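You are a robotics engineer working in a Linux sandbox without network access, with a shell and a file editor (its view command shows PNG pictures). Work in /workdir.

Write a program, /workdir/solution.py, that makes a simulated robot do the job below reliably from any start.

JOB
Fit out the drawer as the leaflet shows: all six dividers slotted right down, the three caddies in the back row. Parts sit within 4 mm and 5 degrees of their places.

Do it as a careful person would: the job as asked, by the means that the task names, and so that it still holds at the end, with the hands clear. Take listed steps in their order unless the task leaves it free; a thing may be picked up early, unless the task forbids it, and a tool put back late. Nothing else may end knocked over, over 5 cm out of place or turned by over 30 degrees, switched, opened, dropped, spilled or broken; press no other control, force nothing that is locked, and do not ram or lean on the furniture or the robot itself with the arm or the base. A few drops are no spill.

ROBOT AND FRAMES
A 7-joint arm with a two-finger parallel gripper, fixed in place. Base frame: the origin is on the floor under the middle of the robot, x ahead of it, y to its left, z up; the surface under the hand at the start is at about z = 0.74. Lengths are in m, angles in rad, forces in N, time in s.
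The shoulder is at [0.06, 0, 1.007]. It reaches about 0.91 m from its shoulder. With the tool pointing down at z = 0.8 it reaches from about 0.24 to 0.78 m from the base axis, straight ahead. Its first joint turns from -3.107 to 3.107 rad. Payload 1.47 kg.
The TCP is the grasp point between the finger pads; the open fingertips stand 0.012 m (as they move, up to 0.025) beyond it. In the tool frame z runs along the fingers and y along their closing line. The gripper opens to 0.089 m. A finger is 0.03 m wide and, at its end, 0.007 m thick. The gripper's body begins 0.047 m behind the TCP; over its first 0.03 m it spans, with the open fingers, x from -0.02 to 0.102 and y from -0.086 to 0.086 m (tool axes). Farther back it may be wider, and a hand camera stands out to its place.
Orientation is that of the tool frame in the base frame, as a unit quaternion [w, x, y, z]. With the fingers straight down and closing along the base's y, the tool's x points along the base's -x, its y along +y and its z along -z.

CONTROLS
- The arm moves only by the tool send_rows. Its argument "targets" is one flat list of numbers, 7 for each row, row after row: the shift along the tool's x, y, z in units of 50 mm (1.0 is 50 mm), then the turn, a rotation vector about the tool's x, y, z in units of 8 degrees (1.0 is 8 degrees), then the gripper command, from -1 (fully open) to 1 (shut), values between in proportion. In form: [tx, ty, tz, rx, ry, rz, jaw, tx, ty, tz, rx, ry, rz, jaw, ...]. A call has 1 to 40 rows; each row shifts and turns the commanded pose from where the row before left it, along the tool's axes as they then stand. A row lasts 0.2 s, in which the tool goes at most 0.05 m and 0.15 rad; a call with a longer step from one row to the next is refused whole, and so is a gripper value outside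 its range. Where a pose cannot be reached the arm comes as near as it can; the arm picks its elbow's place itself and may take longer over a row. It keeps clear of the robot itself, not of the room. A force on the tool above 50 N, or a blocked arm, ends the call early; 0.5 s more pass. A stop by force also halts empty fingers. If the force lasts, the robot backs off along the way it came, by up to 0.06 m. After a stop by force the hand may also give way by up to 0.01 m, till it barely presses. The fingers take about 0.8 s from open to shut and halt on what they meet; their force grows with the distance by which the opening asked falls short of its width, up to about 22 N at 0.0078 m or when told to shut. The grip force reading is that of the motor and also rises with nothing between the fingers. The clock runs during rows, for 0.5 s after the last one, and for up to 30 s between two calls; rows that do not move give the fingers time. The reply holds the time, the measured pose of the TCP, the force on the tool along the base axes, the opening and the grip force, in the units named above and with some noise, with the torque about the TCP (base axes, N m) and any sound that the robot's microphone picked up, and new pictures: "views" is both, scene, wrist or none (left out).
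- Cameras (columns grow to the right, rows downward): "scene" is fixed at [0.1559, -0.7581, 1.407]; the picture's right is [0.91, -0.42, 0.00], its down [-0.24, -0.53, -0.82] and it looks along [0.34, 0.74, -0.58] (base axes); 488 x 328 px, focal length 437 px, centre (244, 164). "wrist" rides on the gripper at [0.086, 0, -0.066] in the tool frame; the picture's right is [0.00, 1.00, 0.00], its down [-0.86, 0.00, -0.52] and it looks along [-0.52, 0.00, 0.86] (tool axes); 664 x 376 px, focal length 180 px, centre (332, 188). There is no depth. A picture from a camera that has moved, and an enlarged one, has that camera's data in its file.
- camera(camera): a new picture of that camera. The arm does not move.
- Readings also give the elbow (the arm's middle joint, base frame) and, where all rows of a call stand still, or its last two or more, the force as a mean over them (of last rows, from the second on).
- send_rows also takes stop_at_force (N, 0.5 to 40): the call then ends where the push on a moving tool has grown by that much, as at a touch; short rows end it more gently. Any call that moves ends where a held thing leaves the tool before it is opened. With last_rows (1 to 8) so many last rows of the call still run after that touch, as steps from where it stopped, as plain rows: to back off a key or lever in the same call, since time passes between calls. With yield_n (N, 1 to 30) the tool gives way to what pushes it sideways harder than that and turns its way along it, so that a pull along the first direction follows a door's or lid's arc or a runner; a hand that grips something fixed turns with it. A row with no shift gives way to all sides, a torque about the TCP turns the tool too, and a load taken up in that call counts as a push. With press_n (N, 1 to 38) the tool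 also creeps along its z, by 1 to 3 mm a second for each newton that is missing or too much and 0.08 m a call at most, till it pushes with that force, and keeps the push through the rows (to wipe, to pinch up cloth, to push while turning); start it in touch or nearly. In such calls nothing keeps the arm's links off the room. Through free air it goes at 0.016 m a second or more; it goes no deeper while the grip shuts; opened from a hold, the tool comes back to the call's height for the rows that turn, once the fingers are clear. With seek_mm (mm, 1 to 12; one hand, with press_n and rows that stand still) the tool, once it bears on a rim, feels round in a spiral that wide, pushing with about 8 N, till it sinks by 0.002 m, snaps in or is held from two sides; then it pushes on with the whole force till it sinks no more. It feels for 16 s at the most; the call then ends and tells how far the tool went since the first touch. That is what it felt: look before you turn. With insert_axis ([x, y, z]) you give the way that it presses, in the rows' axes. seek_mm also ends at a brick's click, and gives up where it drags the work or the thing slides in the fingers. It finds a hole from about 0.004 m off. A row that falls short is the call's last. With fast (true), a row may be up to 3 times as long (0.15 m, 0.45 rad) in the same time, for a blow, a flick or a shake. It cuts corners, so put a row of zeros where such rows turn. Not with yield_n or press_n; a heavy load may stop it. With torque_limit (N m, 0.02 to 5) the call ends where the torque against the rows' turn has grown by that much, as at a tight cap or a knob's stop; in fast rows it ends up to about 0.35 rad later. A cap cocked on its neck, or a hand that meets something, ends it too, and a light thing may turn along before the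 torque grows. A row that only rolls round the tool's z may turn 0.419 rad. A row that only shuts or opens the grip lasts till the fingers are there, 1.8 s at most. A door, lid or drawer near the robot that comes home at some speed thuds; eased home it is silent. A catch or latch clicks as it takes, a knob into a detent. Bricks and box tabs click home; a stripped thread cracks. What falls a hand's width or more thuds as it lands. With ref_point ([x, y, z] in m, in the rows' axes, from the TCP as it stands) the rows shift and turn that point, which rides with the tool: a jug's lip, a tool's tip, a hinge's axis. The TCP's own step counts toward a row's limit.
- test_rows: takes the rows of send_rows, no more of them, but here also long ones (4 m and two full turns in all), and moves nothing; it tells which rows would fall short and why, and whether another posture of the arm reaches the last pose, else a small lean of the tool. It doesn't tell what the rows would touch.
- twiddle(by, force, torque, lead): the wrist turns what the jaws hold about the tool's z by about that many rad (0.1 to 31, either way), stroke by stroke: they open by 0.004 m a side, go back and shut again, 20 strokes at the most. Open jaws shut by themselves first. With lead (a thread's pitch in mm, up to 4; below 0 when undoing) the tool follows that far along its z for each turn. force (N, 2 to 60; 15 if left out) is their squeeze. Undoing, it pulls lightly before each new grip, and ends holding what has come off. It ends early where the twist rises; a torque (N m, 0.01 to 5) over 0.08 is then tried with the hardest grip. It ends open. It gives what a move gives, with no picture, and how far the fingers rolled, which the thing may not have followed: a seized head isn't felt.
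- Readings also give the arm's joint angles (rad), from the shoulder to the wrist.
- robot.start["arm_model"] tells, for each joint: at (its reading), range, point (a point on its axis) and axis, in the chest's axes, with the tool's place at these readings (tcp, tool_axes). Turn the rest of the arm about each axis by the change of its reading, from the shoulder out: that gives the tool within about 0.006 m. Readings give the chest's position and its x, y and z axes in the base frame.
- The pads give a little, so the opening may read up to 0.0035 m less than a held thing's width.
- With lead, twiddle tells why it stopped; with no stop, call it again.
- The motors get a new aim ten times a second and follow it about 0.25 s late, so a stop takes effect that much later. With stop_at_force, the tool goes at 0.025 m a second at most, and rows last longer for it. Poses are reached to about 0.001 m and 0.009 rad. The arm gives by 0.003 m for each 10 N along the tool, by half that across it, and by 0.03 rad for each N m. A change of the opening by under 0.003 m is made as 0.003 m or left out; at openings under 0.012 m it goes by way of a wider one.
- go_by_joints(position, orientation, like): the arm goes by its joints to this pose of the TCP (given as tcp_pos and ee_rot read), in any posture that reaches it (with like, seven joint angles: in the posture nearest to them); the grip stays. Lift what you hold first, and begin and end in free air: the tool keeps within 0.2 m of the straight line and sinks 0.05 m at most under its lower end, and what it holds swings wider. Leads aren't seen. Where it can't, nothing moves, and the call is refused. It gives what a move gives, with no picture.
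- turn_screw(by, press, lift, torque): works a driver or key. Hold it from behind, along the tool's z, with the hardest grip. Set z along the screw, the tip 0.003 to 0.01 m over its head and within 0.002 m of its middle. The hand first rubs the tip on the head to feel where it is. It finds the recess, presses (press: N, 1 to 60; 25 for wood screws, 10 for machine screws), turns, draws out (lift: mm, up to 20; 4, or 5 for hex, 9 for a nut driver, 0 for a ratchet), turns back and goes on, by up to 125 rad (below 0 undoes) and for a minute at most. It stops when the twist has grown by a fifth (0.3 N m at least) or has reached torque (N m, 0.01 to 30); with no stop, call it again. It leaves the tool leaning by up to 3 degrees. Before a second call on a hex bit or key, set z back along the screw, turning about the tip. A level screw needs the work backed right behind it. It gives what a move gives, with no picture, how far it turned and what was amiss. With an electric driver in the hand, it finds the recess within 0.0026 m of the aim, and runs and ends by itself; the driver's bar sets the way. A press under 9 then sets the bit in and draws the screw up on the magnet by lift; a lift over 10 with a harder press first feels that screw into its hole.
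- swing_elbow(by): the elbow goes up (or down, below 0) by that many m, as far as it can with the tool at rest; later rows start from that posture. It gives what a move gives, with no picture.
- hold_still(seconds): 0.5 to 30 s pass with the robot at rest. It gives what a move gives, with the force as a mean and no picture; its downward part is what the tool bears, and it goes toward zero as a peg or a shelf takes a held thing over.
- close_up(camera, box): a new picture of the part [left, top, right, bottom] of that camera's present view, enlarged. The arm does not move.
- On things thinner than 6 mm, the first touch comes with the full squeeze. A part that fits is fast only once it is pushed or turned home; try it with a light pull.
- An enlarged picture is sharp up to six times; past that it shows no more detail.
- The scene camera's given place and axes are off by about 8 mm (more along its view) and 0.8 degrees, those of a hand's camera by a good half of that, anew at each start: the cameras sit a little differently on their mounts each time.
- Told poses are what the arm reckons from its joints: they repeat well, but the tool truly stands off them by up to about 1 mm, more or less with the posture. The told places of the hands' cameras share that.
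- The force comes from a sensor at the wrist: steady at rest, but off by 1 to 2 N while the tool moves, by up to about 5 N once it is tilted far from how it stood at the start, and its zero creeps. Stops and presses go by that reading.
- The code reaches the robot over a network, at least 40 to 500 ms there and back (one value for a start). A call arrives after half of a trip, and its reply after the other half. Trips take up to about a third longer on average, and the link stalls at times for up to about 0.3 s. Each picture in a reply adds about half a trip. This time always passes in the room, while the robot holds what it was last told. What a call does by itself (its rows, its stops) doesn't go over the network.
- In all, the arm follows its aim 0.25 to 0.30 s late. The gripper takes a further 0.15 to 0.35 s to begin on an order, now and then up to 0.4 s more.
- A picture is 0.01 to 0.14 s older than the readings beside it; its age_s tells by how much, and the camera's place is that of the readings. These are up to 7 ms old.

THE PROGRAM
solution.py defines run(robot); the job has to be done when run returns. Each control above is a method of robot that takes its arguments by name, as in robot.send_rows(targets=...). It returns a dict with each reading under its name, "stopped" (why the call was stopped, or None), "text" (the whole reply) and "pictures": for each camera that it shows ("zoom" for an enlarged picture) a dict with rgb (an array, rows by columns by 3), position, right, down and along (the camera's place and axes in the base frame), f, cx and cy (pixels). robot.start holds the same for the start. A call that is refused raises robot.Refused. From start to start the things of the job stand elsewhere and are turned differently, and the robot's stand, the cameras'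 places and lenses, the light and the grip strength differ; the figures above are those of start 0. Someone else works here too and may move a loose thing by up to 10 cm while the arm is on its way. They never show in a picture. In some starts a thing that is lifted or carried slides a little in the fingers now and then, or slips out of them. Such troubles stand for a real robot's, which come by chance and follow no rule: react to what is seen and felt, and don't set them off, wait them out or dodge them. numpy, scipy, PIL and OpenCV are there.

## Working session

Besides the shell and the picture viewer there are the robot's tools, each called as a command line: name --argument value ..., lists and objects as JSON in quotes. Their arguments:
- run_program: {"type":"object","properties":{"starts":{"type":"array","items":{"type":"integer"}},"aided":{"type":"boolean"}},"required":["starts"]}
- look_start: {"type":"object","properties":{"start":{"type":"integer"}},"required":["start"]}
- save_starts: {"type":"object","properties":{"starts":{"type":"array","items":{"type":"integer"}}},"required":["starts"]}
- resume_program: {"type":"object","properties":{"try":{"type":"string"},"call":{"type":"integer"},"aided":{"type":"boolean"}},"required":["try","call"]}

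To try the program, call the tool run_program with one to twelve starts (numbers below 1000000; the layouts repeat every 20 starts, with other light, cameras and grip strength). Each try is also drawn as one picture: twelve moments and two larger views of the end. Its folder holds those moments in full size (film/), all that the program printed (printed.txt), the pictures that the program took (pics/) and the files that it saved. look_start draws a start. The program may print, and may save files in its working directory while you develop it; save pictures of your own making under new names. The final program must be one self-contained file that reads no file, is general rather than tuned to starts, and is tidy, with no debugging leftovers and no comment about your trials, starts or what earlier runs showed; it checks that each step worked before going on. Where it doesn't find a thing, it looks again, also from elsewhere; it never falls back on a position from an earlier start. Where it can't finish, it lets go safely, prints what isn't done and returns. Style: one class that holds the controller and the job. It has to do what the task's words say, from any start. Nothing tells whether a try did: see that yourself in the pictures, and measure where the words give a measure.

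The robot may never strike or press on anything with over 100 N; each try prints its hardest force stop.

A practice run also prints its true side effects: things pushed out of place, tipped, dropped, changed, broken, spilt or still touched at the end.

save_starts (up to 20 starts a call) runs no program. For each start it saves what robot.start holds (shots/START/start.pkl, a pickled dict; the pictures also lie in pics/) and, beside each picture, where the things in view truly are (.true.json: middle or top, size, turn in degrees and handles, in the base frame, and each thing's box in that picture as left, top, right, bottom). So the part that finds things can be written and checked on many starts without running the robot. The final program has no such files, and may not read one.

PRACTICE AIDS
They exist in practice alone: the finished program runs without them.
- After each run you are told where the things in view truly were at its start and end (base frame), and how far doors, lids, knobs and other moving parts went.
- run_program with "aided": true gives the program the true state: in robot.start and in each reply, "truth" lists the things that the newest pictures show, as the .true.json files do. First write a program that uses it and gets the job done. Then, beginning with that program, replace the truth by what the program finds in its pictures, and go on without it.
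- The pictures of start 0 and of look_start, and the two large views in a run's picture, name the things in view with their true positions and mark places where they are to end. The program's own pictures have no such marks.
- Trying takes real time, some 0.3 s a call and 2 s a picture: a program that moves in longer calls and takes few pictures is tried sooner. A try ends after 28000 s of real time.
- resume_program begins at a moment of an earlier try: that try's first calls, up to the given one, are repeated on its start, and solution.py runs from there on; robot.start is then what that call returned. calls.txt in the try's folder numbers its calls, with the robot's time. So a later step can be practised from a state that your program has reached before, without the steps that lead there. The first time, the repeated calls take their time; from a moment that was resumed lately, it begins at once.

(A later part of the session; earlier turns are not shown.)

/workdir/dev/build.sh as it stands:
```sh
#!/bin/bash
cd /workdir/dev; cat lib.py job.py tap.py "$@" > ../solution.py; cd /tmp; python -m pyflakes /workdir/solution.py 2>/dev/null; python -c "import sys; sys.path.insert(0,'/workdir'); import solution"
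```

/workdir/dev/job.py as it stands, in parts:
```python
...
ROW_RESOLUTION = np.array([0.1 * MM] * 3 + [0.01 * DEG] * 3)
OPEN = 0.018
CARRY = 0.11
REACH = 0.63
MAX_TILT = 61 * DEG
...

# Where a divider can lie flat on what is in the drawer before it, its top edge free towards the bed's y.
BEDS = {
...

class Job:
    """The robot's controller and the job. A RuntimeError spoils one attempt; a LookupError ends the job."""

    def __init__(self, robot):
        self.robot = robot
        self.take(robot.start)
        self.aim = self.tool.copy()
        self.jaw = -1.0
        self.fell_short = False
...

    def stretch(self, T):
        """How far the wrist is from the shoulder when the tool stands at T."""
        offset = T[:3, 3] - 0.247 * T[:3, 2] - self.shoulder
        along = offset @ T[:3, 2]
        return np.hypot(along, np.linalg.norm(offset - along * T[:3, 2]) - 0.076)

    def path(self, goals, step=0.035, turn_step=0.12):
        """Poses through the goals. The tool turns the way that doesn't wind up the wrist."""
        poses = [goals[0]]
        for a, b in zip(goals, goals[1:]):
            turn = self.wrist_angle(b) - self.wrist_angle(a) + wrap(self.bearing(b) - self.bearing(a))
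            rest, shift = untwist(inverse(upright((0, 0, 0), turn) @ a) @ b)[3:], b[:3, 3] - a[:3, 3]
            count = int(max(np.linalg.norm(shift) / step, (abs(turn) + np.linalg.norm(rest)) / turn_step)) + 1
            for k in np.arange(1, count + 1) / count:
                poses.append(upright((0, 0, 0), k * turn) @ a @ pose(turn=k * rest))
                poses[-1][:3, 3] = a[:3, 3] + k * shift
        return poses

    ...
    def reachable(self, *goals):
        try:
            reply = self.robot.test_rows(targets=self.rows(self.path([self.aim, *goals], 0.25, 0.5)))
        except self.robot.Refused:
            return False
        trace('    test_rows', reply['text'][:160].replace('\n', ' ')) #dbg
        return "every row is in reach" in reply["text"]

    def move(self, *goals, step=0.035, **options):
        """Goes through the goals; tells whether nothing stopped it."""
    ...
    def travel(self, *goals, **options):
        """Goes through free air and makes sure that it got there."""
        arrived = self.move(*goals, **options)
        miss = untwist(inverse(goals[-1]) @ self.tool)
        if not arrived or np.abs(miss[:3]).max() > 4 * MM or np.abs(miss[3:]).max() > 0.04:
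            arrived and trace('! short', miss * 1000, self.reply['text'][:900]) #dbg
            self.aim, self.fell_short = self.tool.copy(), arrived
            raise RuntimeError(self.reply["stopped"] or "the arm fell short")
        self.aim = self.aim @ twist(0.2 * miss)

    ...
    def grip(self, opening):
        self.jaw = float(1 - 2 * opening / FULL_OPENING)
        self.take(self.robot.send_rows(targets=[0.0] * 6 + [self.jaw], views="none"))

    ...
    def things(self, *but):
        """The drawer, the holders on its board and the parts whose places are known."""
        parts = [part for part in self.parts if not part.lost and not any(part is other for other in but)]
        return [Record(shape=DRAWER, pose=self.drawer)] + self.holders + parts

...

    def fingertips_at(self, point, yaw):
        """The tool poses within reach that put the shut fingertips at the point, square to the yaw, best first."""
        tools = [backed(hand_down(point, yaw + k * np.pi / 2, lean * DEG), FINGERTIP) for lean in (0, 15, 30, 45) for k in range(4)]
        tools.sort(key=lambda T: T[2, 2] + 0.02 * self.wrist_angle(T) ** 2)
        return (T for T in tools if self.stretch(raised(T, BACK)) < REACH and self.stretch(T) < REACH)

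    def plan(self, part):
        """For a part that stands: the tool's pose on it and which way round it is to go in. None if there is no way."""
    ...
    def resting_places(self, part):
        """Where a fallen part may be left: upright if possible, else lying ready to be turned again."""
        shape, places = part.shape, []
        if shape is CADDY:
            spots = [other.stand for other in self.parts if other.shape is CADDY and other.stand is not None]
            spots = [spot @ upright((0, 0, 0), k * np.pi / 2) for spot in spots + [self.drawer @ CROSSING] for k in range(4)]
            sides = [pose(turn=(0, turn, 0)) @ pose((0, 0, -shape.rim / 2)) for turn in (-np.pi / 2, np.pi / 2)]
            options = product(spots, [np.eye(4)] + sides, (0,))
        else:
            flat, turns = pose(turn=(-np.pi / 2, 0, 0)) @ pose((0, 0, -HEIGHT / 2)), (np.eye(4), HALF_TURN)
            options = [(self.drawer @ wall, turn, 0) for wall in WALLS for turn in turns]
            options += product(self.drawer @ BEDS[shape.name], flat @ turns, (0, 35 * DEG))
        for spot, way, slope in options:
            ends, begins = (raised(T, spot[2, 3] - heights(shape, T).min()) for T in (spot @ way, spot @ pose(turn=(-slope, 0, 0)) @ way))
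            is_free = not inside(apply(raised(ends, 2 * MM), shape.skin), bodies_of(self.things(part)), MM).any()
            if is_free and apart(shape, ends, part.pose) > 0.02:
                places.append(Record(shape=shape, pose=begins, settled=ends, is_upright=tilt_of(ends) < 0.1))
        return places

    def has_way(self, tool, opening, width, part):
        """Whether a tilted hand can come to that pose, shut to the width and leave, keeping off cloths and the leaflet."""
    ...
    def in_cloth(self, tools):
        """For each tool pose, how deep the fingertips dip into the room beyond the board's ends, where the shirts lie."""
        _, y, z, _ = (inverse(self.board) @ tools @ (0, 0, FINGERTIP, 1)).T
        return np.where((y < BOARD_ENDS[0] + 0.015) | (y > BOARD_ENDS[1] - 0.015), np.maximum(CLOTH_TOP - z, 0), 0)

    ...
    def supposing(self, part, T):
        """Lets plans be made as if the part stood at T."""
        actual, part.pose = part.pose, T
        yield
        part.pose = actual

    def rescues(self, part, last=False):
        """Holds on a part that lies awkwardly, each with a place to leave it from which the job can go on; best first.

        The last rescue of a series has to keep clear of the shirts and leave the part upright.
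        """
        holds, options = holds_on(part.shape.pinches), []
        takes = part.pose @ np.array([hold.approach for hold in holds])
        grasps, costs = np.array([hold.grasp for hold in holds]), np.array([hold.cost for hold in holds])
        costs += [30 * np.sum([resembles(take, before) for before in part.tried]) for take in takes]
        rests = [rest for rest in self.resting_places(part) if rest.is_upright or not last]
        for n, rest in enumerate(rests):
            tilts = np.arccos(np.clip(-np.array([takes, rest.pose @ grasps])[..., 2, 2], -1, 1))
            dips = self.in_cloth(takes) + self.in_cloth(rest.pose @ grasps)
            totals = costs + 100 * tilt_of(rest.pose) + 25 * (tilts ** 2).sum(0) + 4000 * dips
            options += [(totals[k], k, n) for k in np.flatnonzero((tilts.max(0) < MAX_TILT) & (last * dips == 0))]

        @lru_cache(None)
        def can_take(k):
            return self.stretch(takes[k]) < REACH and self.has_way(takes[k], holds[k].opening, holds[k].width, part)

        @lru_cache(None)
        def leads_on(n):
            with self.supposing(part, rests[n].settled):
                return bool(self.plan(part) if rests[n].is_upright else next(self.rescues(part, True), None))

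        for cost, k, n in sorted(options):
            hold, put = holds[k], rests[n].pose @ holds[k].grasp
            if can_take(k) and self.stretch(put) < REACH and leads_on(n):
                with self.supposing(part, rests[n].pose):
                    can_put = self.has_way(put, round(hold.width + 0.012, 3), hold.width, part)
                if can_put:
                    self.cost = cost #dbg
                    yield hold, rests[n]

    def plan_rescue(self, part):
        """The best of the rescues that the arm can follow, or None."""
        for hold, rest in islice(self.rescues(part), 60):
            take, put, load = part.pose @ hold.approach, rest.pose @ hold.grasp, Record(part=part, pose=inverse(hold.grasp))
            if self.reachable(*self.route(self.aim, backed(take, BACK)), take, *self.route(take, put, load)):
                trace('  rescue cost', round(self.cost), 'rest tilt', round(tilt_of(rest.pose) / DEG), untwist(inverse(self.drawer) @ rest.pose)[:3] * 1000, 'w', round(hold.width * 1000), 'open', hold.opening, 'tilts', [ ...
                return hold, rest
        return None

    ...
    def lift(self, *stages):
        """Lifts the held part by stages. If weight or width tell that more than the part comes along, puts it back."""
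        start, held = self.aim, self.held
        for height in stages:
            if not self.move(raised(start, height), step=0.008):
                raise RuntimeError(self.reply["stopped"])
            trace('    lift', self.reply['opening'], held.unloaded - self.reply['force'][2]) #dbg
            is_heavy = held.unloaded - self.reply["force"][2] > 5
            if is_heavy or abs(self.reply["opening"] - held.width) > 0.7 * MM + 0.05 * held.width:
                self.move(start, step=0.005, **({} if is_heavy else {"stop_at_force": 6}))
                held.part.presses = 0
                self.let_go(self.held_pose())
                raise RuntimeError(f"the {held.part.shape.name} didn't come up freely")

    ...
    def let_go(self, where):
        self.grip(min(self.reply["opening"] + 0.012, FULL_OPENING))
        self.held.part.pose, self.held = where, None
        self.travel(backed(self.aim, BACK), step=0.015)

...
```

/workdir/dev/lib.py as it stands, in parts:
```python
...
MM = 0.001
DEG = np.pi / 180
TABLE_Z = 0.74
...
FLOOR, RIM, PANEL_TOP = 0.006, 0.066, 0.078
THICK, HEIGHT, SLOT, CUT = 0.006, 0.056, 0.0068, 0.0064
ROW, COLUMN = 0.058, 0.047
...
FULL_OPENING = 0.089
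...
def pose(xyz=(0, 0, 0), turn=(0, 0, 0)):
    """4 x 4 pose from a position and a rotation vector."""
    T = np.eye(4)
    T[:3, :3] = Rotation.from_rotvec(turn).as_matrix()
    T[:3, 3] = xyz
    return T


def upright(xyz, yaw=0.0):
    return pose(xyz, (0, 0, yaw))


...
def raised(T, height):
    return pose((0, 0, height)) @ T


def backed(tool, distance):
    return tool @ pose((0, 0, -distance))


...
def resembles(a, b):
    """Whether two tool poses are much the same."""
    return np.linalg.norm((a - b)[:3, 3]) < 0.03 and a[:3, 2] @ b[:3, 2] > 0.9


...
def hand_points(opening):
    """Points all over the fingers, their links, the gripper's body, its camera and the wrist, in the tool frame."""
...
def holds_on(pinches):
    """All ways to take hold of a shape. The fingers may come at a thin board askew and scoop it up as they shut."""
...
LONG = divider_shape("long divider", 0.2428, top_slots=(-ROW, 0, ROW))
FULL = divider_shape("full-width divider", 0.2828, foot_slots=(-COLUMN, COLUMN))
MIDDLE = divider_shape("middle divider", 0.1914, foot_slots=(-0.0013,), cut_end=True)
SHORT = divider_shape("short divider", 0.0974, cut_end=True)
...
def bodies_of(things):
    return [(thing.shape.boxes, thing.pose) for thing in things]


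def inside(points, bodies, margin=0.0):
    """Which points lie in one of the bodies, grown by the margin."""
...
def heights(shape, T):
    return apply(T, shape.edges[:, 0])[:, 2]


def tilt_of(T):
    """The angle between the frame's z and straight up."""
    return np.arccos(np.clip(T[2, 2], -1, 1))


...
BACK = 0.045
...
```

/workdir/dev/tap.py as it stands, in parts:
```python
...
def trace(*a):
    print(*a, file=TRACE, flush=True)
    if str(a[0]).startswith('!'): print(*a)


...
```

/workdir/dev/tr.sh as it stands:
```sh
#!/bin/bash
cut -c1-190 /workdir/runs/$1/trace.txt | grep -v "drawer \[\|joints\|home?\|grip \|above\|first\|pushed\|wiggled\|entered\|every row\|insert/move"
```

```bash
cd /workdir; dev/tr.sh 037_start21; cd dev; for r in 022_start7 022_start11 022_start5 022_start8; do python state.py $r 1000 1; done;  python state.py 022_start7 1000 1
```

```text
  search ['0.85 422 0.83', '0.82 121 0.72', '0.83 123 0.72', '0.82 124 0.70', '0.71 140 0.43']
  inspect [ 0.07 -0.17 -0.29  2.65  1.76 -1.22] 0.77 215 at [ -6.45 198.87  32.45] tilt 123
  rescue cost 264 rest tilt 125 [-52.91  -0.01 100.59] w 6 open 0.02 tilts [42, 55] tcp [ 0.   0.  -2.5] z [0. 0. 1.]
    shut 0.0071 [1.4, -6.2, 10.0]
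    lift 0.0061 0.6000000000000001
    lift 0.0061 0.8
   stop 21 429.4 _run_code/MAIN/do_step/put_down/move stopped in row 12: the force on the tool changed by as much  []
    set down [0.22 1.54 1.75] 0.0061 [-0.1, -0.2, 0.1]
! unwind 432.1 [-1.27  0.83  1.63  2.7  -2.62  0.43  0.21]
  inspect [  0.13   0.04   4.02 -25.29  -5.73   1.7 ] 0.28 89 at [-54.17  -0.05  69.23] tilt 91
  search ['0.83 440 1.23', '0.84 444 1.24', '0.83 440 1.23', '0.83 440 1.23', '0.84 448 1.24']
  inspect [ 0.04  0.15 -0.12  9.56 -0.02  0.56] 0.88 266 at [-69.68  -0.38  68.49] tilt 89
  rescue cost 39 rest tilt 0 [ 20.   144.    66.47] w 6 open 0.05 tilts [44, 0] tcp [ 0.   0.  46.5] z [ 0.  0. -1.]
    shut 0.0231 [1.7, 0.6, 18.0]
    lift 0.0145 -13.299999999999999
   stop 46 484.7 MAIN/do_step/rescue/lift/move stopped in row 2: the force on the tool changed by as much a []
! trouble 487.6 full-width divider the full-width divider didn't come up freely
! short [ -30.72  -91.7    38.1  -730.69 -239.35 -101.12] time: 488.8
tcp_pos: [0.4679, 0.334, 0.9048]
ee_rot: [0.335, 0.865, -0.35, -0.131]
force: [0.0, -0.2, -0.6]
wrist_torque: [-0.02, 0.0, 0.06]
opening: 0.0181
grasp_force: 0.1
joint angles: [0.707, 1.204, 0.086, 0.374, -0.148, 2.299, 1.48]
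elbow: [0.279, 0.193, 1.0629]
out of reach, approached as far as the arm can: row 2 (row 2: the arm is stretched; short by 0.027 m and 0.0 rad)
chest position: [-0.0, 0.0, 1.0071]
chest axes: [[1.0, 0.0, 0.0], [0.0, 1.0, 0.0], [0.0, 0.0, 1.0]]
! trouble 488.8 full-width divider the arm fell short
! unwind 488.8 [ 0.71  1.2   0.09  0.37 -0.15  2.3   1.48]
  inspect [  0.88  -4.75   0.02 -30.49  18.23  -0.03] 0.46 142 at [-61.18  -2.56  68.9 ] tilt 45
  search ['0.91 641 1.31', '0.91 641 1.31', '0.91 639 1.31', '0.91 644 1.31', '0.91 644 1.31']
  inspect [ 0.05  0.18  0.22 12.28 -0.31 -0.37] 0.86 259 at [-63.09   0.09  68.35] tilt 89
    test_rows would fall short: row 3, 4 (row 3: the arm is stretched; short by 0.008 m and 0.07 rad; another posture of the arm reaches the last pose)
    test_rows would fall short: row 3, 4 (row 3: the arm is stretched; short by 0.008 m and 0.07 rad; another posture of the arm reaches the last pose)
    test_rows would fall short: row 3, 4 (row 3: the arm is stretched; short by 0.008 m and 0.07 rad; another posture of the arm reaches the last pose)
    test_rows would fall short: row 3, 4 (row 3: the arm is stretched; short by 0.008 m and 0.07 rad; another posture of the arm reaches the last pose)
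    test_rows would fall short: row 3, 4 (row 3: the arm is stretched; short by 0.008 m and 0.07 rad; another posture of the arm reaches the last pose)
    test_rows would fall short: row 3, 4 (row 3: the arm is stretched; short by 0.008 m and 0.07 rad; another posture of the arm reaches the last pose)
    test_rows would fall short: row 3, 4 (row 3: the arm is stretched; short by 0.008 m and 0.07 rad; another posture of the arm reaches the last pose)
    test_rows would fall short: row 3, 4 (row 3: the arm is stretched; short by 0.008 m and 0.07 rad; another posture of the arm reaches the last pose)
    test_rows would fall short: row 9, 10 (row 9: the arm is stretched; short by 0.005 m and 0.175 rad; another posture of the arm reaches the last pose)
    test_rows would fall short: row 9, 10 (row 9: the arm is stretched; short by 0.005 m and 0.175 rad; another posture of the arm reaches the last pose)
    test_rows would fall short: row 9, 10 (row 9: the arm is stretched; short by 0.005 m and 0.175 rad; another posture of the arm reaches the last pose)
    test_rows would fall short: row 9, 10 (row 9: the arm is stretched; short by 0.005 m and 0.175 rad; another posture of the arm reaches the last pose)
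    test_rows would fall short: row 9, 10 (row 9: the arm is stretched; short by 0.005 m and 0.175 rad; another posture of the arm reaches the last pose)
    test_rows would fall short: row 9, 10 (row 9: the arm is stretched; short by 0.005 m and 0.175 rad; another posture of the arm reaches the last pose)
    test_rows would fall short: row 9, 10 (row 9: the arm is stretched; short by 0.005 m and 0.175 rad; another posture of the arm reaches the last pose)
    test_rows would fall short: row 9, 10 (row 9: the arm is stretched; short by 0.005 m and 0.175 rad; another posture of the arm reaches the last pose)
    test_rows would fall short: row 3, 4 (row 3: the arm is stretched; short by 0.003 m and 0.07 rad; another posture of the arm reaches the last pose)
    test_rows would fall short: row 3, 4 (row 3: the arm is stretched; short by 0.003 m and 0.07 rad; another posture of the arm reaches the last pose)
    test_rows would fall short: row 3, 4 (row 3: the arm is stretched; short by 0.003 m and 0.07 rad; another posture of the arm reaches the last pose)
    test_rows would fall short: row 3, 4 (row 3: the arm is stretched; short by 0.003 m and 0.07 rad; another posture of the arm reaches the last pose)
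    test_rows would fall short: row 3, 4 (row 3: the arm is stretched; short by 0.003 m and 0.07 rad; another posture of the arm reaches the last pose)
    test_rows would fall short: row 3, 4 (row 3: the arm is stretched; short by 0.003 m and 0.07 rad; another posture of the arm reaches the last pose)
    test_rows would fall short: row 3, 4 (row 3: the arm is stretched; short by 0.003 m and 0.07 rad; another posture of the arm reaches the last pose)
    test_rows would fall short: row 3, 4 (row 3: the arm is stretched; short by 0.003 m and 0.07 rad; another posture of the arm reaches the last pose)
    test_rows would fall short: row 9, 10 (row 9: the arm is stretched; short by 0.003 m and 0.262 rad; another posture of the arm reaches the last pose)
    test_rows would fall short: row 9, 10 (row 9: the arm is stretched; short by 0.003 m and 0.262 rad; another posture of the arm reaches the last pose)
    test_rows would fall short: row 9, 10 (row 9: the arm is stretched; short by 0.003 m and 0.262 rad; another posture of the arm reaches the last pose)
    test_rows would fall short: row 9, 10 (row 9: the arm is stretched; short by 0.003 m and 0.262 rad; another posture of the arm reaches the last pose)
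    test_rows would fall short: row 9, 10 (row 9: the arm is stretched; short by 0.003 m and 0.262 rad; another posture of the arm reaches the last pose)
    test_rows would fall short: row 9, 10 (row 9: the arm is stretched; short by 0.003 m and 0.262 rad; another posture of the arm reaches the last pose)
    test_rows would fall short: row 9, 10 (row 9: the arm is stretched; short by 0.003 m and 0.262 rad; another posture of the arm reaches the last pose)
    test_rows would fall short: row 9, 10 (row 9: the arm is stretched; short by 0.003 m and 0.262 rad; another posture of the arm reaches the last pose)
    test_rows would fall short: row 4, 5 (row 4: the arm is stretched; short by 0.007 m and 0.105 rad; another posture of the arm reaches the last pose)
    test_rows would fall short: row 4, 5 (row 4: the arm is stretched; short by 0.007 m and 0.105 rad; another posture of the arm reaches the last pose)
    test_rows would fall short: row 9, 10, 11 (row 9: the arm is stretched; short by 0.002 m and 0.122 rad; another posture of the arm reaches the last pose)
    test_rows would fall short: row 9, 10, 11 (row 9: the arm is stretched; short by 0.002 m and 0.122 rad; another posture of the arm reaches the last pose)
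    test_rows would fall short: row 4, 5 (row 4: the arm is stretched; short by 0.007 m and 0.105 rad; another posture of the arm reaches the last pose)
    test_rows would fall short: row 4, 5 (row 4: the arm is stretched; short by 0.007 m and 0.105 rad; another posture of the arm reaches the last pose)
    test_rows would fall short: row 9, 10, 11 (row 9: the arm is stretched; short by 0.002 m and 0.122 rad; another posture of the arm reaches the last pose)
    test_rows would fall short: row 9, 10, 11 (row 9: the arm is stretched; short by 0.002 m and 0.122 rad; another posture of the arm reaches the last pose)
    test_rows would fall short: row 4, 5 (row 4: the arm is stretched; short by 0.007 m and 0.105 rad; another posture of the arm reaches the last pose)
    test_rows would fall short: row 4, 5 (row 4: the arm is stretched; short by 0.007 m and 0.105 rad; another posture of the arm reaches the last pose)
    test_rows would fall short: row 9, 10, 11, 14, 15 (row 9: the arm is stretched; short by 0.002 m and 0.122 rad; another posture of the arm reaches the last pose)
    test_rows would fall short: row 9, 10, 11 (row 9: the arm is stretched; short by 0.002 m and 0.122 rad; another posture of the arm reaches the last pose)
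    test_rows would fall short: row 4, 5 (row 4: the arm is stretched; short by 0.007 m and 0.105 rad; another posture of the arm reaches the last pose)
    test_rows would fall short: row 4, 5 (row 4: the arm is stretched; short by 0.007 m and 0.105 rad; another posture of the arm reaches the last pose)
    test_rows would fall short: row 9, 10, 11 (row 9: the arm is stretched; short by 0.002 m and 0.122 rad; another posture of the arm reaches the last pose)
    test_rows would fall short: row 9, 10, 11 (row 9: the arm is stretched; short by 0.002 m and 0.122 rad; another posture of the arm reaches the last pose)
    test_rows would fall short: row 4, 5 (row 4: the arm is stretched; short by 0.003 m and 0.087 rad; another posture of the arm reaches the last pose)
    test_rows would fall short: row 4, 5 (row 4: the arm is stretched; short by 0.003 m and 0.087 rad; another posture of the arm reaches the last pose)
    test_rows would fall short: row 9, 10 (row 9: the arm is stretched; short by 0.002 m and 0.14 rad; another posture of the arm reaches the last pose)
    test_rows would fall short: row 9, 10 (row 9: the arm is stretched; short by 0.002 m and 0.14 rad; another posture of the arm reaches the last pose)
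  rescue cost 72 rest tilt 0 [ 20.   144.    66.47] w 6 open 0.05 tilts [44, 15] tcp [ 2.46  0.   46.82] z [ 0.26  0.   -0.97]
    shut 0.0256 [1.1, 2.7, 15.3]
    lift 0.0155 -13.1
   stop 124 539.8 MAIN/do_step/rescue/lift/move stopped in row 3: the force on the tool changed by as much a []
! short [  0.12  -6.22  19.69 -27.01   0.78  48.75] time: 543.5
tcp_pos: [0.4646, 0.3325, 0.8619]
ee_rot: [0.395, 0.867, -0.291, -0.082]
force: [-0.3, 0.1, -0.7]
wrist_torque: [-0.06, -0.04, 0.09]
opening: 0.0229
grasp_force: 0.1
joint angles: [0.791, 1.309, 0.026, 0.342, -0.262, 2.292, 1.367]
elbow: [0.268, 0.2119, 1.0319]
out of reach, approached as far as the arm can: row 2 (row 2: the arm is stretched; short by 0.005 m and 0.0 rad)
chest position: [-0.0, 0.0, 1.0071]
chest axes: [[1.0, 0.0, 0.0], [0.0, 1.0, 0.0], [0.0, 0.0, 1.0]]
! trouble 543.5 full-width divider the arm fell short
! unwind 543.5 [ 0.79  1.31  0.03  0.34 -0.26  2.29  1.37]
  inspect [  1.25   4.57   2.95  -9.74  -8.86 -11.23] 0.29 87 at [-51.03   1.59  66.03] tilt 47
  search ['0.91 628 1.36', '0.91 631 1.37', '0.91 628 1.36', '0.91 631 1.37', '0.91 628 1.36']
  inspect [-0.05 -0.62  0.05 -8.32  0.02 -1.22] 0.83 248 at [-67.57  -0.11  68.35] tilt 89
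    test_rows would fall short: row 9, 10 (row 9: the arm is stretched; short by 0.008 m and 0.436 rad; another posture of the arm reaches the last pose)
    test_rows would fall short: row 9, 10 (row 9: the arm is stretched; short by 0.008 m and 0.436 rad; another posture of the arm reaches the last pose)
    test_rows would fall short: row 9, 10 (row 9: the arm is stretched; short by 0.008 m and 0.436 rad; another posture of the arm reaches the last pose)
    test_rows would fall short: row 9, 10 (row 9: the arm is stretched; short by 0.008 m and 0.436 rad; another posture of the arm reaches the last pose)
    test_rows would fall short: row 9, 10 (row 9: the arm is stretched; short by 0.008 m and 0.436 rad; another posture of the arm reaches the last pose)
    test_rows would fall short: row 9, 10 (row 9: the arm is stretched; short by 0.008 m and 0.436 rad; another posture of the arm reaches the last pose)
    test_rows would fall short: row 9, 10 (row 9: the arm is stretched; short by 0.008 m and 0.436 rad; another posture of the arm reaches the last pose)
    test_rows would fall short: row 9, 10 (row 9: the arm is stretched; short by 0.008 m and 0.436 rad; another posture of the arm reaches the last pose)
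    test_rows would fall short: row 9 (row 9: the arm is stretched; short by 0.004 m and 0.14 rad; another posture of the arm reaches the last pose)
    test_rows would fall short: row 9 (row 9: the arm is stretched; short by 0.004 m and 0.14 rad; another posture of the arm reaches the last pose)
    test_rows would fall short: row 9 (row 9: the arm is stretched; short by 0.004 m and 0.14 rad; another posture of the arm reaches the last pose)
    test_rows would fall short: row 9 (row 9: the arm is stretched; short by 0.004 m and 0.14 rad; another posture of the arm reaches the last pose)
    test_rows would fall short: row 9 (row 9: the arm is stretched; short by 0.004 m and 0.14 rad; another posture of the arm reaches the last pose)
    test_rows would fall short: row 9 (row 9: the arm is stretched; short by 0.004 m and 0.14 rad; another posture of the arm reaches the last pose)
    test_rows would fall short: row 9 (row 9: the arm is stretched; short by 0.004 m and 0.14 rad; another posture of the arm reaches the last pose)
    test_rows would fall short: row 9 (row 9: the arm is stretched; short by 0.004 m and 0.14 rad; another posture of the arm reaches the last pose)
    test_rows would fall short: row 3, 4 (row 3: the arm is stretched; short by 0.008 m and 0.105 rad; another posture of the arm reaches the last pose)
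    test_rows would fall short: row 3, 4 (row 3: the arm is stretched; short by 0.008 m and 0.105 rad; another posture of the arm reaches the last pose)
    test_rows would fall short: row 3, 4 (row 3: the arm is stretched; short by 0.008 m and 0.105 rad; another posture of the arm reaches the last pose)
    test_rows would fall short: row 3, 4 (row 3: the arm is stretched; short by 0.008 m and 0.105 rad; another posture of the arm reaches the last pose)
    test_rows would fall short: row 3, 4 (row 3: the arm is stretched; short by 0.008 m and 0.105 rad; another posture of the arm reaches the last pose)
    test_rows would fall short: row 3, 4 (row 3: the arm is stretched; short by 0.008 m and 0.105 rad; another posture of the arm reaches the last pose)
    test_rows would fall short: row 3, 4 (row 3: the arm is stretched; short by 0.008 m and 0.105 rad; another posture of the arm reaches the last pose)
    test_rows would fall short: row 3, 4 (row 3: the arm is stretched; short by 0.008 m and 0.105 rad; another posture of the arm reaches the last pose)
< truncated lines 132-176 >
...-width divider didn't come up freely
! short [ -11.61  -96.93   26.1  -676.28  -85.74 -448.5 ] time: 644.4
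tcp_pos: [0.4917, 0.352, 0.9055]
ee_rot: [0.361, 0.923, -0.126, -0.038]
force: [-0.2, -0.4, -0.3]
wrist_torque: [0.0, -0.06, 0.07]
opening: 0.0176
grasp_force: 0.0
joint angles: [0.929, 1.168, -0.312, 0.487, -0.14, 2.129, 0.944]
elbow: [0.2459, 0.2221, 1.0761]
out of reach, approached as far as the arm can: row 2 (row 2: the arm is stretched; short by 0.023 m and 0.0 rad)
chest position: [-0.0, 0.0, 1.0071]
chest axes: [[1.0, 0.0, 0.0], [0.0, 1.0, 0.0], [0.0, 0.0, 1.0]]
! trouble 644.4 full-width divider the arm fell short
! unwind 644.4 [ 0.93  1.17 -0.31  0.49 -0.14  2.13  0.94]
  inspect [ -1.51  -2.84  -5.69 -22.82   7.24   7.36] 0.18 50 at [-39.33   7.36  46.03] tilt 49
  search ['0.87 501 1.24', '0.87 501 1.24', '0.87 501 1.24', '0.87 501 1.24', '0.87 501 1.24']
  inspect [-0.11 -0.55 -0.08 -4.45  0.3  -1.06] 0.83 248 at [-57.54  -1.26  68.28] tilt 89
    test_rows would fall short: row 8, 9 (row 8: the arm is stretched; short by 0.002 m and 0.14 rad; another posture of the arm reaches the last pose)
    test_rows would fall short: row 8, 9 (row 8: the arm is stretched; short by 0.002 m and 0.14 rad; another posture of the arm reaches the last pose)
    test_rows would fall short: row 4, 5 (row 4: the arm is stretched; short by 0.005 m and 0.157 rad; another posture of the arm reaches the last pose)
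    test_rows would fall short: row 4, 5 (row 4: the arm is stretched; short by 0.005 m and 0.157 rad; another posture of the arm reaches the last pose)
    test_rows would fall short: row 8, 9 (row 8: the arm is stretched; short by 0.002 m and 0.14 rad; another posture of the arm reaches the last pose)
    test_rows would fall short: row 8, 9 (row 8: the arm is stretched; short by 0.002 m and 0.14 rad; another posture of the arm reaches the last pose)
    test_rows would fall short: row 4, 5 (row 4: the arm is stretched; short by 0.005 m and 0.157 rad; another posture of the arm reaches the last pose)
    test_rows would fall short: row 4, 5 (row 4: the arm is stretched; short by 0.005 m and 0.157 rad; another posture of the arm reaches the last pose)
    test_rows would fall short: row 8, 9 (row 8: the arm is stretched; short by 0.002 m and 0.14 rad; another posture of the arm reaches the last pose)
    test_rows would fall short: row 8, 9 (row 8: the arm is stretched; short by 0.002 m and 0.14 rad; another posture of the arm reaches the last pose)
    test_rows would fall short: row 4, 5, 8, 9 (row 4: the arm is stretched; short by 0.005 m and 0.157 rad; another posture of the arm reaches the last pose)
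    test_rows would fall short: row 4, 5 (row 4: the arm is stretched; short by 0.005 m and 0.157 rad; another posture of the arm reaches the last pose)
    test_rows would fall short: row 8, 9 (row 8: the arm is stretched; short by 0.002 m and 0.14 rad; another posture of the arm reaches the last pose)
    test_rows would fall short: row 8, 9 (row 8: the arm is stretched; short by 0.002 m and 0.14 rad; another posture of the arm reaches the last pose)
    test_rows would fall short: row 4, 5 (row 4: the arm is stretched; short by 0.005 m and 0.157 rad; another posture of the arm reaches the last pose)
    test_rows would fall short: row 4, 5 (row 4: the arm is stretched; short by 0.005 m and 0.157 rad; another posture of the arm reaches the last pose)
    test_rows would fall short: row 9, 10 (row 9: the arm is stretched; short by 0.006 m and 0.227 rad; another posture of the arm reaches the last pose)
    test_rows would fall short: row 9, 10 (row 9: the arm is stretched; short by 0.006 m and 0.227 rad; another posture of the arm reaches the last pose)
    test_rows would fall short: row 9, 10 (row 9: the arm is stretched; short by 0.006 m and 0.227 rad; another posture of the arm reaches the last pose)
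    test_rows would fall short: row 9, 10 (row 9: the arm is stretched; short by 0.006 m and 0.227 rad; another posture of the arm reaches the last pose)
    test_rows would fall short: row 9, 10 (row 9: the arm is stretched; short by 0.006 m and 0.227 rad; another posture of the arm reaches the last pose)
    test_rows would fall short: row 9, 10 (row 9: the arm is stretched; short by 0.006 m and 0.227 rad; another posture of the arm reaches the last pose)
    test_rows would fall short: row 9, 10 (row 9: the arm is stretched; short by 0.006 m and 0.227 rad; another posture of the arm reaches the last pose)
    test_rows would fall short: row 9, 10 (row 9: the arm is stretched; short by 0.006 m and 0.227 rad; another posture of the arm reaches the last pose)
    test_rows would fall short: row 3, 4 (row 3: the arm is stretched; short by 0.008 m and 0.07 rad; another posture of the arm reaches the last pose)
    test_rows would fall short: row 3, 4 (row 3: the arm is stretched; short by 0.008 m and 0.07 rad; another posture of the arm reaches the last pose)
    test_rows would fall short: row 3, 4 (row 3: the arm is stretched; short by 0.008 m and 0.07 rad; another posture of the arm reaches the last pose)
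    test_rows would fall short: row 3, 4 (row 3: the arm is stretched; short by 0.008 m and 0.07 rad; another posture of the arm reaches the last pose)
    test_rows would fall short: row 3, 4 (row 3: the arm is stretched; short by 0.008 m and 0.07 rad; another posture of the arm reaches the last pose)
    test_rows would fall short: row 3, 4 (row 3: the arm is stretched; short by 0.008 m and 0.07 rad; another posture of the arm reaches the last pose)
    test_rows would fall short: row 3, 4 (row 3: the arm is stretched; short by 0.008 m and 0.07 rad; another posture of the arm reaches the last pose)
    test_rows would fall short: row 3, 4 (row 3: the arm is stretched; short by 0.008 m and 0.07 rad; another posture of the arm reaches the last pose)
    test_rows would fall short: row 9 (row 9: the arm is stretched; short by 0.003 m and 0.105 rad; another posture of the arm reaches the last pose)
    test_rows would fall short: row 9 (row 9: the arm is stretched; short by 0.003 m and 0.105 rad; another posture of the arm reaches the last pose)
    test_rows would fall short: row 4 (row 4: the arm is stretched; short by 0.007 m and 0.07 rad; another posture of the arm reaches the last pose)
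    test_rows would fall short: row 4 (row 4: the arm is stretched; short by 0.007 m and 0.07 rad; another posture of the arm reaches the last pose)
    test_rows would fall short: row 9 (row 9: the arm is stretched; short by 0.003 m and 0.105 rad; another posture of the arm reaches the last pose)
    test_rows would fall short: row 9 (row 9: the arm is stretched; short by 0.003 m and 0.105 rad; another posture of the arm reaches the last pose)
    test_rows would fall short: row 4 (row 4: the arm is stretched; short by 0.007 m and 0.07 rad; another posture of the arm reaches the last pose)
    test_rows would fall short: row 4 (row 4: the arm is stretched; short by 0.007 m and 0.07 rad; another posture of the arm reaches the last pose)
    test_rows would fall short: row 9 (row 9: the arm is stretched; short by 0.003 m and 0.105 rad; another posture of the arm reaches the last pose)
    test_rows would fall short: row 9 (row 9: the arm is stretched; short by 0.003 m and 0.105 rad; another posture of the arm reaches the last pose)
    test_rows would fall short: row 4 (row 4: the arm is stretched; short by 0.007 m and 0.07 rad; another posture of the arm reaches the last pose)
    test_rows would fall short: row 4 (row 4: the arm is stretched; short by 0.007 m and 0.07 rad; another posture of the arm reaches the last pose)
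    test_rows would fall short: row 9 (row 9: the arm is stretched; short by 0.003 m and 0.105 rad; another posture of the arm reaches the last pose)
    test_rows would fall short: row 9 (row 9: the arm is stretched; short by 0.003 m and 0.105 rad; another posture of the arm reaches the last pose)
    test_rows would fall short: row 4 (row 4: the arm is stretched; short by 0.007 m and 0.07 rad; another posture of the arm reaches the last pose)
    test_rows would fall short: row 4 (row 4: the arm is stretched; short by 0.007 m and 0.07 rad; another posture of the arm reaches the last pose)
    test_rows would fall short: row 9, 10 (row 9: the arm is stretched; short by 0.007 m and 0.209 rad; another posture of the arm reaches the last pose)
    test_rows would fall short: row 9, 10 (row 9: the arm is stretched; short by 0.007 m and 0.209 rad; another posture of the arm reaches the last pose)
    test_rows would fall short: row 9, 10 (row 9: the arm is stretched; short by 0.007 m and 0.209 rad; another posture of the arm reaches the last pose)
    test_rows would fall short: row 9, 10 (row 9: the arm is stretched; short by 0.007 m and 0.209 rad; another posture of the arm reaches the last pose)
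    test_rows would fall short: row 9, 10 (row 9: the arm is stretched; short by 0.007 m and 0.209 rad; another posture of the arm reaches the last pose)
    test_rows would fall short: row 9, 10 (row 9: the arm is stretched; short by 0.007 m and 0.209 rad; another posture of the arm reaches the last pose)
    test_rows would fall short: row 9, 10 (row 9: the arm is stretched; short by 0.007 m and 0.209 rad; another posture of the arm reaches the last pose)
    test_rows would fall short: row 9, 10 (row 9: the arm is stretched; short by 0.007 m and 0.209 rad; another posture of the arm reaches the last pose)
    test_rows would fall short: row 3, 4 (row 3: the arm is stretched; short by 0.009 m and 0.07 rad; another posture of the arm reaches the last pose)
    test_rows would fall short: row 3, 4 (row 3: the arm is stretched; short by 0.009 m and 0.07 rad; another posture of the arm reaches the last pose)
    test_rows would fall short: row 3, 4 (row 3: the arm is stretched; short by 0.009 m and 0.07 rad; another posture of the arm reaches the last pose)
    test_rows would fall short: row 3, 4 (row 3: the arm is stretched; short by 0.009 m and 0.07 rad; another posture of the arm reaches the last pose)
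  shove [-0.  1. -0.] 0.01 tip [ -29.69 -161.94   73.8 ] y [-1.  0.  0.] lean 15
  search ['0.88 570 1.23', '0.88 565 1.22', '0.88 572 1.23', '0.88 565 1.22', '0.88 570 1.23']
  inspect [ -0.06  -0.23   0.02 -14.29   0.95   1.31] 0.89 268 at [-57.75   3.5   65.41] tilt 88
    test_rows would fall short: row 9 (row 9: the arm is stretched; short by 0.004 m and 0.14 rad; another posture of the arm reaches the last pose)
    test_rows would fall short: row 9 (row 9: the arm is stretched; short by 0.004 m and 0.14 rad; another posture of the arm reaches the last pose)
    test_rows would fall short: row 9, 10 (row 9: the arm is stretched; short by 0.004 m and 0.14 rad; another posture of the arm reaches the last pose)
    test_rows would fall short: row 9 (row 9: the arm is stretched; short by 0.004 m and 0.14 rad; another posture of the arm reaches the last pose)
    test_rows would fall short: row 9 (row 9: the arm is stretched; short by 0.004 m and 0.14 rad; another posture of the arm reaches the last pose)
    test_rows would fall short: row 9 (row 9: the arm is stretched; short by 0.004 m and 0.14 rad; another posture of the arm reaches the last pose)
    test_rows would fall short: row 9 (row 9: the arm is stretched; short by 0.004 m and 0.14 rad; another posture of the arm reaches the last pose)
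    test_rows would fall short: row 9, 10 (row 9: the arm is stretched; short by 0.004 m and 0.14 rad; another posture of the arm reaches the last pose)
    test_rows would fall short: row 3 (row 3: the arm is stretched; short by 0.007 m and 0.052 rad; another posture of the arm reaches the last pose)
    test_rows would fall short: row 3 (row 3: the arm is stretched; short by 0.007 m and 0.052 rad; another posture of the arm reaches the last pose)
    test_rows would fall short: row 3 (row 3: the arm is stretched; short by 0.007 m and 0.052 rad; another posture of the arm reaches the last pose)
    test_rows would fall short: row 3 (row 3: the arm is stretched; short by 0.007 m and 0.052 rad; another posture of the arm reaches the last pose)
    test_rows would fall short: row 3 (row 3: the arm is stretched; short by 0.007 m and 0.052 rad; another posture of the arm reaches the last pose)
    test_rows would fall short: row 3 (row 3: the arm is stretched; short by 0.007 m and 0.052 rad; another posture of the arm reaches the last pose)
    test_rows would fall short: row 3 (row 3: the arm is stretched; short by 0.007 m and 0.052 rad; another posture of the arm reaches the last pose)
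    test_rows would fall short: row 3 (row 3: the arm is stretched; short by 0.007 m and 0.052 rad; another posture of the arm reaches the last pose)
  rescue cost 69 rest tilt 0 [ 20.   144.    66.21] w 6 open 0.05 tilts [43, 15] tcp [69.54  0.   46.82] z [-0.26 -0.   -0.97]
    shut 0.0256 [-1.5, 2.1, 14.9]
    lift 0.0145 -14.8
   stop 349 746.5 MAIN/do_step/rescue/lift/move stopped in row 3: the force on the tool changed by as much a []
! short [  0.23   4.66   8.68 -19.09   5.68 -28.74] time: 749.4
tcp_pos: [0.4106, 0.3967, 0.8735]
ee_rot: [-0.077, 0.206, 0.902, -0.372]
force: [-0.4, 0.3, -0.5]
wrist_torque: [-0.08, -0.06, 0.13]
opening: 0.0189
grasp_force: 0.1
joint angles: [0.972, 1.253, -0.192, 0.401, -0.038, 2.248, -1.864]
elbow: [0.2341, 0.238, 1.05]
out of reach, approached as far as the arm can: row 3 (row 3: the arm is stretched; short by 0.005 m and 0.0 rad)
chest position: [-0.0, 0.0, 1.0071]
chest axes: [[1.0, 0.0, 0.0], [0.0, 1.0, 0.0], [0.0, 0.0, 1.0]]
! trouble 749.4 full-width divider the arm fell short
! unwind 749.4 [ 0.97  1.25 -0.19  0.4  -0.04  2.25 -1.86]
  inspect [ -6.43   4.61  -3.71 -13.9   -7.88  17.06] 0.18 55 at [-50.1   -0.37  59.4 ] tilt 46
  search ['0.93 507 1.48', '0.93 510 1.48', '0.93 515 1.48', '0.93 510 1.48', '0.93 510 1.48']
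  inspect [ 0.03  0.7   0.17 31.41 -0.25  0.76] 0.84 250 at [-53.57 -14.46  66.31] tilt 90
  rescue cost 72 rest tilt 0 [ 20.   144.    66.22] w 6 open 0.05 tilts [46, 15] tcp [74.46  0.   46.82] z [ 0.26  0.   -0.97]
    shut 0.026 [2.4, -0.5, 15.0]
    lift 0.0063 -15.399999999999999
    lift 0.0061 0.6000000000000001
   stop 377 812.5 _run_code/MAIN/do_step/put_down/move stopped in row 12: the force on the tool changed by as much  []
    set down [-0.49 -0.25  0.19] 0.0061 [0.1, -0.8, 1.1]
  inspect [-0.28 -0.21 -0.62  1.69  2.51 -1.37] 0.99 304 at [ 20.28 144.3   65.92] tilt 0
  plan full-width divider 7 [ 0.   0.  44.5] lean 0
    lift 0.0061 1.0
    down     A [ 0.16  0.17 -0.23] B [ 0.16  0.01 -0.22] F [0.   2.13 5.1 ] T [ 0.08  0.13 -0.05]
  inspect [ 0.2  -0.25  1.04 -1.18  0.72  0.51] 0.99 236 at [58.02  0.18  6.44] tilt 0
! end: calls 412 pics 63 time 871.4 cpu 108
resume at call 116
resume at call 90
resume at call 157
resume at call 243
resume at call 116
```

```bash
cd /workdir/dev; python - <<'E'
s=open('job.py').read()
s=s.replace("trace('! short', miss * 1000, self.reply['text'][:900])","trace('  short', miss * 1000, np.array(self.reply['joint angles']), [l[40:130] for l in self.reply['text'].split('\\n') if 'out of reach' in l])")
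s=s.replace('''            is_heavy = held.unloaded - self.reply["force"][2] > 5
            if is_heavy or abs(self.reply["opening"] - held.width) > 0.7 * MM + 0.05 * held.width:
                self.move(start, step=0.005, **({} if is_heavy else {"stop_at_force": 6}))
''','''            is_heavy = held.unloaded - self.reply["force"][2] > 5
            is_amiss = height == stages[-1] and abs(self.reply["opening"] - held.width) > 0.7 * MM + 0.05 * held.width
            if is_heavy or is_amiss:
                self.move(start, step=0.005, **({} if is_heavy else {"stop_at_force": 6}))
''')
s=s.replace("trace('    lift', self.reply['opening'], held.unloaded - self.reply['force'][2])","trace('    lift', self.reply['opening'], round(held.unloaded - self.reply['force'][2], 1))")
s=s.replace('''    def fingertips_at(self''','''    def within_reach(self, tool):
        """Whether the arm reaches that pose and the way to it from above."""
        back = backed(tool, BACK)
        return all(self.stretch(T) < REACH for T in (tool, back, raised(back, self.drawer[2, 3] + 0.16 - back[2, 3])))

    def fingertips_at(self''')
s=s.replace("return (T for T in tools if self.stretch(raised(T, BACK)) < REACH and self.stretch(T) < REACH)","return filter(self.within_reach, tools)")
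s=s.replace("return self.stretch(takes[k]) < REACH and self.has_way","return self.within_reach(takes[k]) and self.has_way")
s=s.replace("if can_take(k) and self.stretch(put) < REACH and leads_on(n):","if can_take(k) and self.within_reach(put) and leads_on(n):")
s=s.replace("        trace('    test_rows', reply['text'][:160].replace('\\n', ' ')) #dbg","        trace('    test_rows', reply['text'][:90].replace('\\n', ' ')) #dbg")
open('job.py','w').write(s)
E
cat > tr.sh <<'E'
#!/bin/bash
cut -c1-170 /workdir/runs/$1/trace.txt | grep -v "drawer \[\|joints\|home?\|grip \|above\|first\|pushed\|wiggled\|entered\|every row\|insert/move\|put_down/move" | awk '/test_rows/{n++;next} {if(n)print "    ("n" test_rows short)"; n=0; print}' | sed -n "${2:-1},${3:-70}p"
E
python state.py 026_start21 1000 1
```

```text
resume at call 243
```

resume_program --try "026_start21" --call 243 --aided true

```text
start 21: the program ran to its end; ended at 409 s after 11 calls; force stops 0; side effects: none; picture: runs/038_start21/film.png
truly, at the start (base frame, m): long divider middle [0.267, 0.511, 0.777], turned 45.0 degrees; long divider middle [0.295, 0.483, 0.777], turned 45.0 degrees; full-width divider middle [0.324, 0.454, 0.777], turned 45.0 degrees; middle divider middle [0.59, 0.188, 0.777], turned 45.0 degrees; short divider middle [0.562, 0.11, 0.777], turned 45.0 degrees; short divider middle [0.668, 0.216, 0.777], turned 45.0 degrees; oak caddy middle [0.575, 0.039, 0.788], turned 45.0 degrees; oak caddy middle [0.657, 0.121, 0.788], turned 45.0 degrees; oak caddy middle [0.739, 0.203, 0.788], turned 45.0 degrees; grooved drawer middle [0.451, 0.317, 0.788], turned -45.0 degrees; parts board middle [0.467, 0.311, 0.751], turned -45.0 degrees
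truly, at the end (base frame, m): long divider middle [0.499, 0.298, 0.783], turned 45.0 degrees; long divider middle [0.432, 0.365, 0.783], turned 45.0 degrees; full-width divider middle [0.336, 0.45, 0.766], turned 45.0 degrees; middle divider middle [0.59, 0.188, 0.777], turned 45.0 degrees; short divider middle [0.562, 0.11, 0.777], turned 45.0 degrees; short divider middle [0.668, 0.216, 0.777], turned 45.0 degrees; oak caddy middle [0.575, 0.039, 0.788], turned 45.0 degrees; oak caddy middle [0.657, 0.121, 0.788], turned 45.0 degrees; oak caddy middle [0.739, 0.203, 0.788], turned 45.0 degrees; orange t-shirt middle [0.172, 0.635, 0.757], its own corners (two of the hem, then the upper outer ends) [[0.113, 0.518, 0.742], [0.062, 0.511, 0.742], [0.09, 0.656, 0.741], [0.069, 0.637, 0.741]], the middle of its top edge [0.266, 0.7, 0.742], 25% lying open; grooved drawer middle [0.452, 0.318, 0.788], turned -45.0 degrees; parts board middle [0.467, 0.311, 0.751], turned -45.0 degrees; folded orange t-shirt middle [0.379, 0.896, 0.75], turned 44.0 degrees; folded orange t-shirt middle [0.379, 0.904, 0.769], turned 46.0 degrees
Stopped the fingers can't get at the full-width divider
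! end: calls 11 pics 5 time 408.4 cpu 183
```

```bash
cd /workdir; dev/tr.sh 038_start21; cd dev; python state.py 022_start7 1000 1
```

```text
  search ['0.66 154 0.72', '0.85 418 0.85', '0.76 166 0.46', '0.76 169 0.46', '0.66 154 0.72']
  inspect [-0.    0.32 -0.13  2.73  0.66  0.36] 0.78 217 at [ -6.7  198.96  32.51] tilt 122
! end: calls 11 pics 5 time 408.4 cpu 183
resume at call 116
```

```bash
cd /workdir/dev; cp job.py job_v3.py; cp lib.py lib_v3.py; python - <<'E'
s=open('job.py').read()
a=s.index('# Where a divider can lie flat'); b=s.index('class Job:')
s=s[:a]+'''# Where a divider can lie flat on the drawer and on what is in it by then: x, y, z, yaw and the bed's fall to the back.
BEDS = {
    LONG.name: [(-0.058, 0.112, 0.0735, 32, 0.063), (0.07, 0.09, RIM, -45, 0)],
    FULL.name: [(-0.005, COLUMN, 0.0722, 0, 0.046), (-0.03, 0, RIM, 90, 0)],
    MIDDLE.name: [(-0.075, 0.033, 0.0715, 32, 0.118), (-0.035, 0, FLOOR + HEIGHT, 50, 0)],
    SHORT.name: [(ROW / 2, COLUMN, FLOOR + HEIGHT, 0, 0)],
}


'''+s[b:]
a=s.index('    def stretch(self'); b=s.index('    def path(self')
s=s[:a]+'''    def stretch(self, tools):
        """How far the wrist is from the shoulder at each of the tool poses."""
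        offset = tools[..., :3, 3] - 0.247 * tools[..., :3, 2] - self.shoulder
        along = (offset * tools[..., :3, 2]).sum(-1)
        return np.hypot(along, np.linalg.norm(np.cross(offset, tools[..., :3, 2]), axis=-1) - 0.076)

'''+s[b:]
a=s.index('    def within_reach(self'); b=s.index('    def fingertips_at(self')
s=s[:a]+'''    def within_reach(self, tools):
        """Whether the arm reaches each of the tool poses and the way to it from above."""
        ways = np.array([tools, backed(tools, BACK), backed(tools, BACK)])
        ways[2, ..., 2, 3] = self.drawer[2, 3] + 0.16
        return self.stretch(ways).max(0) < REACH

    def promising(self, tools, openings, things):
        """A quick first test of many tool poses, by their tilt, their reach and a few of the hand's points."""
        passed = (tools[:, 2, 2] < -np.cos(MAX_TILT)) & self.within_reach(tools)
        for opening, stride in product(np.unique(openings[passed]), (101, 23)):
            group = np.flatnonzero(passed & (openings == opening))
            points = hand_points(opening)[::stride] @ tools[group, :3, :3].transpose(0, 2, 1) + tools[group, None, :3, 3]
            hits = inside(points.reshape(-1, 3), bodies_of(things), MM).reshape(points.shape[:2])
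            passed[group] = ~(hits | (points[..., 2] < TABLE_Z)).any(1)
        return passed

'''+s[b:]
a=s.index('            options += product(self.drawer @ BEDS'); b=s.index('            is_free = not inside')
s=s[:a]+'''            beds = [self.drawer @ pose((x, s * y, z), (0, fall, 0)) @ upright((0, 0, 0), s * yaw * DEG) @ turn
                    for x, y, z, yaw, fall in BEDS[shape.name] for s in (1, -1) for turn in turns]
            options += product(beds, flat @ turns, (0, 35 * DEG))
        for spot, way, slope in options:
            ends, begins = (spot @ raised(T, -heights(shape, T).min()) for T in (way, pose(turn=(-slope, 0, 0)) @ way))
'''+s[b:]
a=s.index('    def rescues(self'); b=s.index('    def plan_rescue(self')
s=s[:a]+'''    def rescues(self, part, last=False):
        """Holds on a part that lies awkwardly, each with a place to leave it; the best come first.

        Places from which the job can go on are preferred. The last rescue of a series keeps clear of the shirts and
        leaves the part upright.
        """
        holds, others, options = holds_on(part.shape.pinches), self.things(part), []
        takes = part.pose @ np.array([hold.approach for hold in holds])
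        kept = np.flatnonzero(self.promising(takes, np.array([hold.opening for hold in holds]), others + [part]))
        if not len(kept):
            return
        holds, takes = [holds[k] for k in kept], takes[kept]
        grasps, costs, widths = (np.array([getattr(hold, key) for hold in holds]) for key in ("grasp", "cost", "width"))
        costs += [30 * np.sum([resembles(take, before) for before in part.tried]) for take in takes]
        rests = [rest for rest in self.resting_places(part) if rest.is_upright or not last]
        for n, rest in enumerate(rests):
            puts = rest.pose @ grasps
            tilts = np.arccos(np.clip(-np.array([takes, puts])[..., 2, 2], -1, 1))
            dips = self.in_cloth(takes) + self.in_cloth(puts)
            totals = costs + 100 * tilt_of(rest.pose) + 25 * (tilts ** 2).sum(0) + 4000 * dips
            passed = self.promising(puts, widths + RELEASE, others) & (last * dips == 0)
            options += [(totals[k], k, n) for k in np.flatnonzero(passed)]

        @lru_cache(None)
        def can_take(k):
            return self.has_way(takes[k], holds[k].opening, widths[k], part)

        @lru_cache(None)
        def leads_on(n):
            with self.supposing(part, rests[n].settled):
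                return bool(self.plan(part) if rests[n].is_upright else next(self.rescues(part, True), None))

        for wanted, (cost, k, n) in product((True,) if last else (True, False), sorted(options)):
            if can_take(k) and leads_on(n) == wanted:
                with self.supposing(part, rests[n].pose):
                    can_put = self.has_way(part.pose @ grasps[k], widths[k] + RELEASE, widths[k], part)
                if can_put:
                    self.cost = cost + 1000 * (not wanted) #dbg
                    yield holds[k], rests[n]

'''+s[b:]
s=s.replace('self.grip(min(self.reply["opening"] + 0.012, FULL_OPENING))','self.grip(min(self.reply["opening"] + RELEASE, FULL_OPENING))')
s=s.replace("OPEN = 0.018\n","OPEN = 0.018\nRELEASE = 0.012\n")
open('job.py','w').write(s)
E
cat t19.py
```

```text
"""t19.py RUN[:call] ... offline planner on the last state of runs"""
import sys, time, numpy as np, os
os.chdir('/tmp'); sys.path.insert(0,'/workdir'); sys.path.insert(0,'/workdir/dev')
import solution as S, state
S.trace=lambda *a: print('     ',*a)
exec(state.RESTORE,S.__dict__)
def make(arg):
    run,*c=arg.split(':'); s=state.state(run,*map(int,c))
    j=S.Job.__new__(S.Job); todo=S.restore(j,s); j.aim=j.tool=np.array(s['tool']); j.reachable=lambda *g: True
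    sh,place=todo[0]
    part=max((p for p in j.parts if p.shape is sh and not p.done),key=lambda p:S.apart(sh,p.pose,p.stand)+p.lost); part.place=place
    if part.lost:
        cache=f'/workdir/dev/cache_{arg}.npy'
        if not os.path.exists(cache):
            import data
            L=[e for e in data.load(run) if e['call']<=s['call']]; V=[data.view(e) for e in L if 'views_round' in e['tag']][-3:]; spot=L[-1]['note'][1]; known=j.things()
            found=[f for lv in (0,S.FLOOR,-S.BOARD) for f in S.find_standing(V,spot,[sh],known,j.drawer[2,3]+lv)]+S.find_fallen(V,spot,part,known)
            T=max(found,key=lambda f:S.novelty(V,f)).pose
            np.save(cache,S.refine([data.view(e) for e in L[-2:]],sh,T,known,S.FREE,S.flips(sh),doubt=.8).pose)
        part.pose=np.load(cache); part.lost=False
    return j,part
def describe(j,part):
    L=S.inverse(j.drawer)@part.pose
    print(part.shape.name,'mid',np.round(S.apply(S.inverse(j.drawer),S.middle_of(part))*1000),'x',L[:3,0],'z',L[:3,2],'r %.2f'%np.hypot(*part.pose[:2,3]))
def solve(j,part):
    describe(j,part)
    for n in range(5):
        t=time.time()
        if j.plan(part): print('      OK'); return True
        if r:=j.plan_rescue(part): part.pose=r[1].settled
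        elif hasattr(j,'plan_shove') and (r:=j.plan_shove(part)): part.pose=r.pose
        else: print('      NO WAY %.1fs'%(time.time()-t)); return False
        print('      %.1fs'%(time.time()-t))
if __name__=='__main__':
    for a in sys.argv[1:]: print(a,end=' '); solve(*make(a))
```

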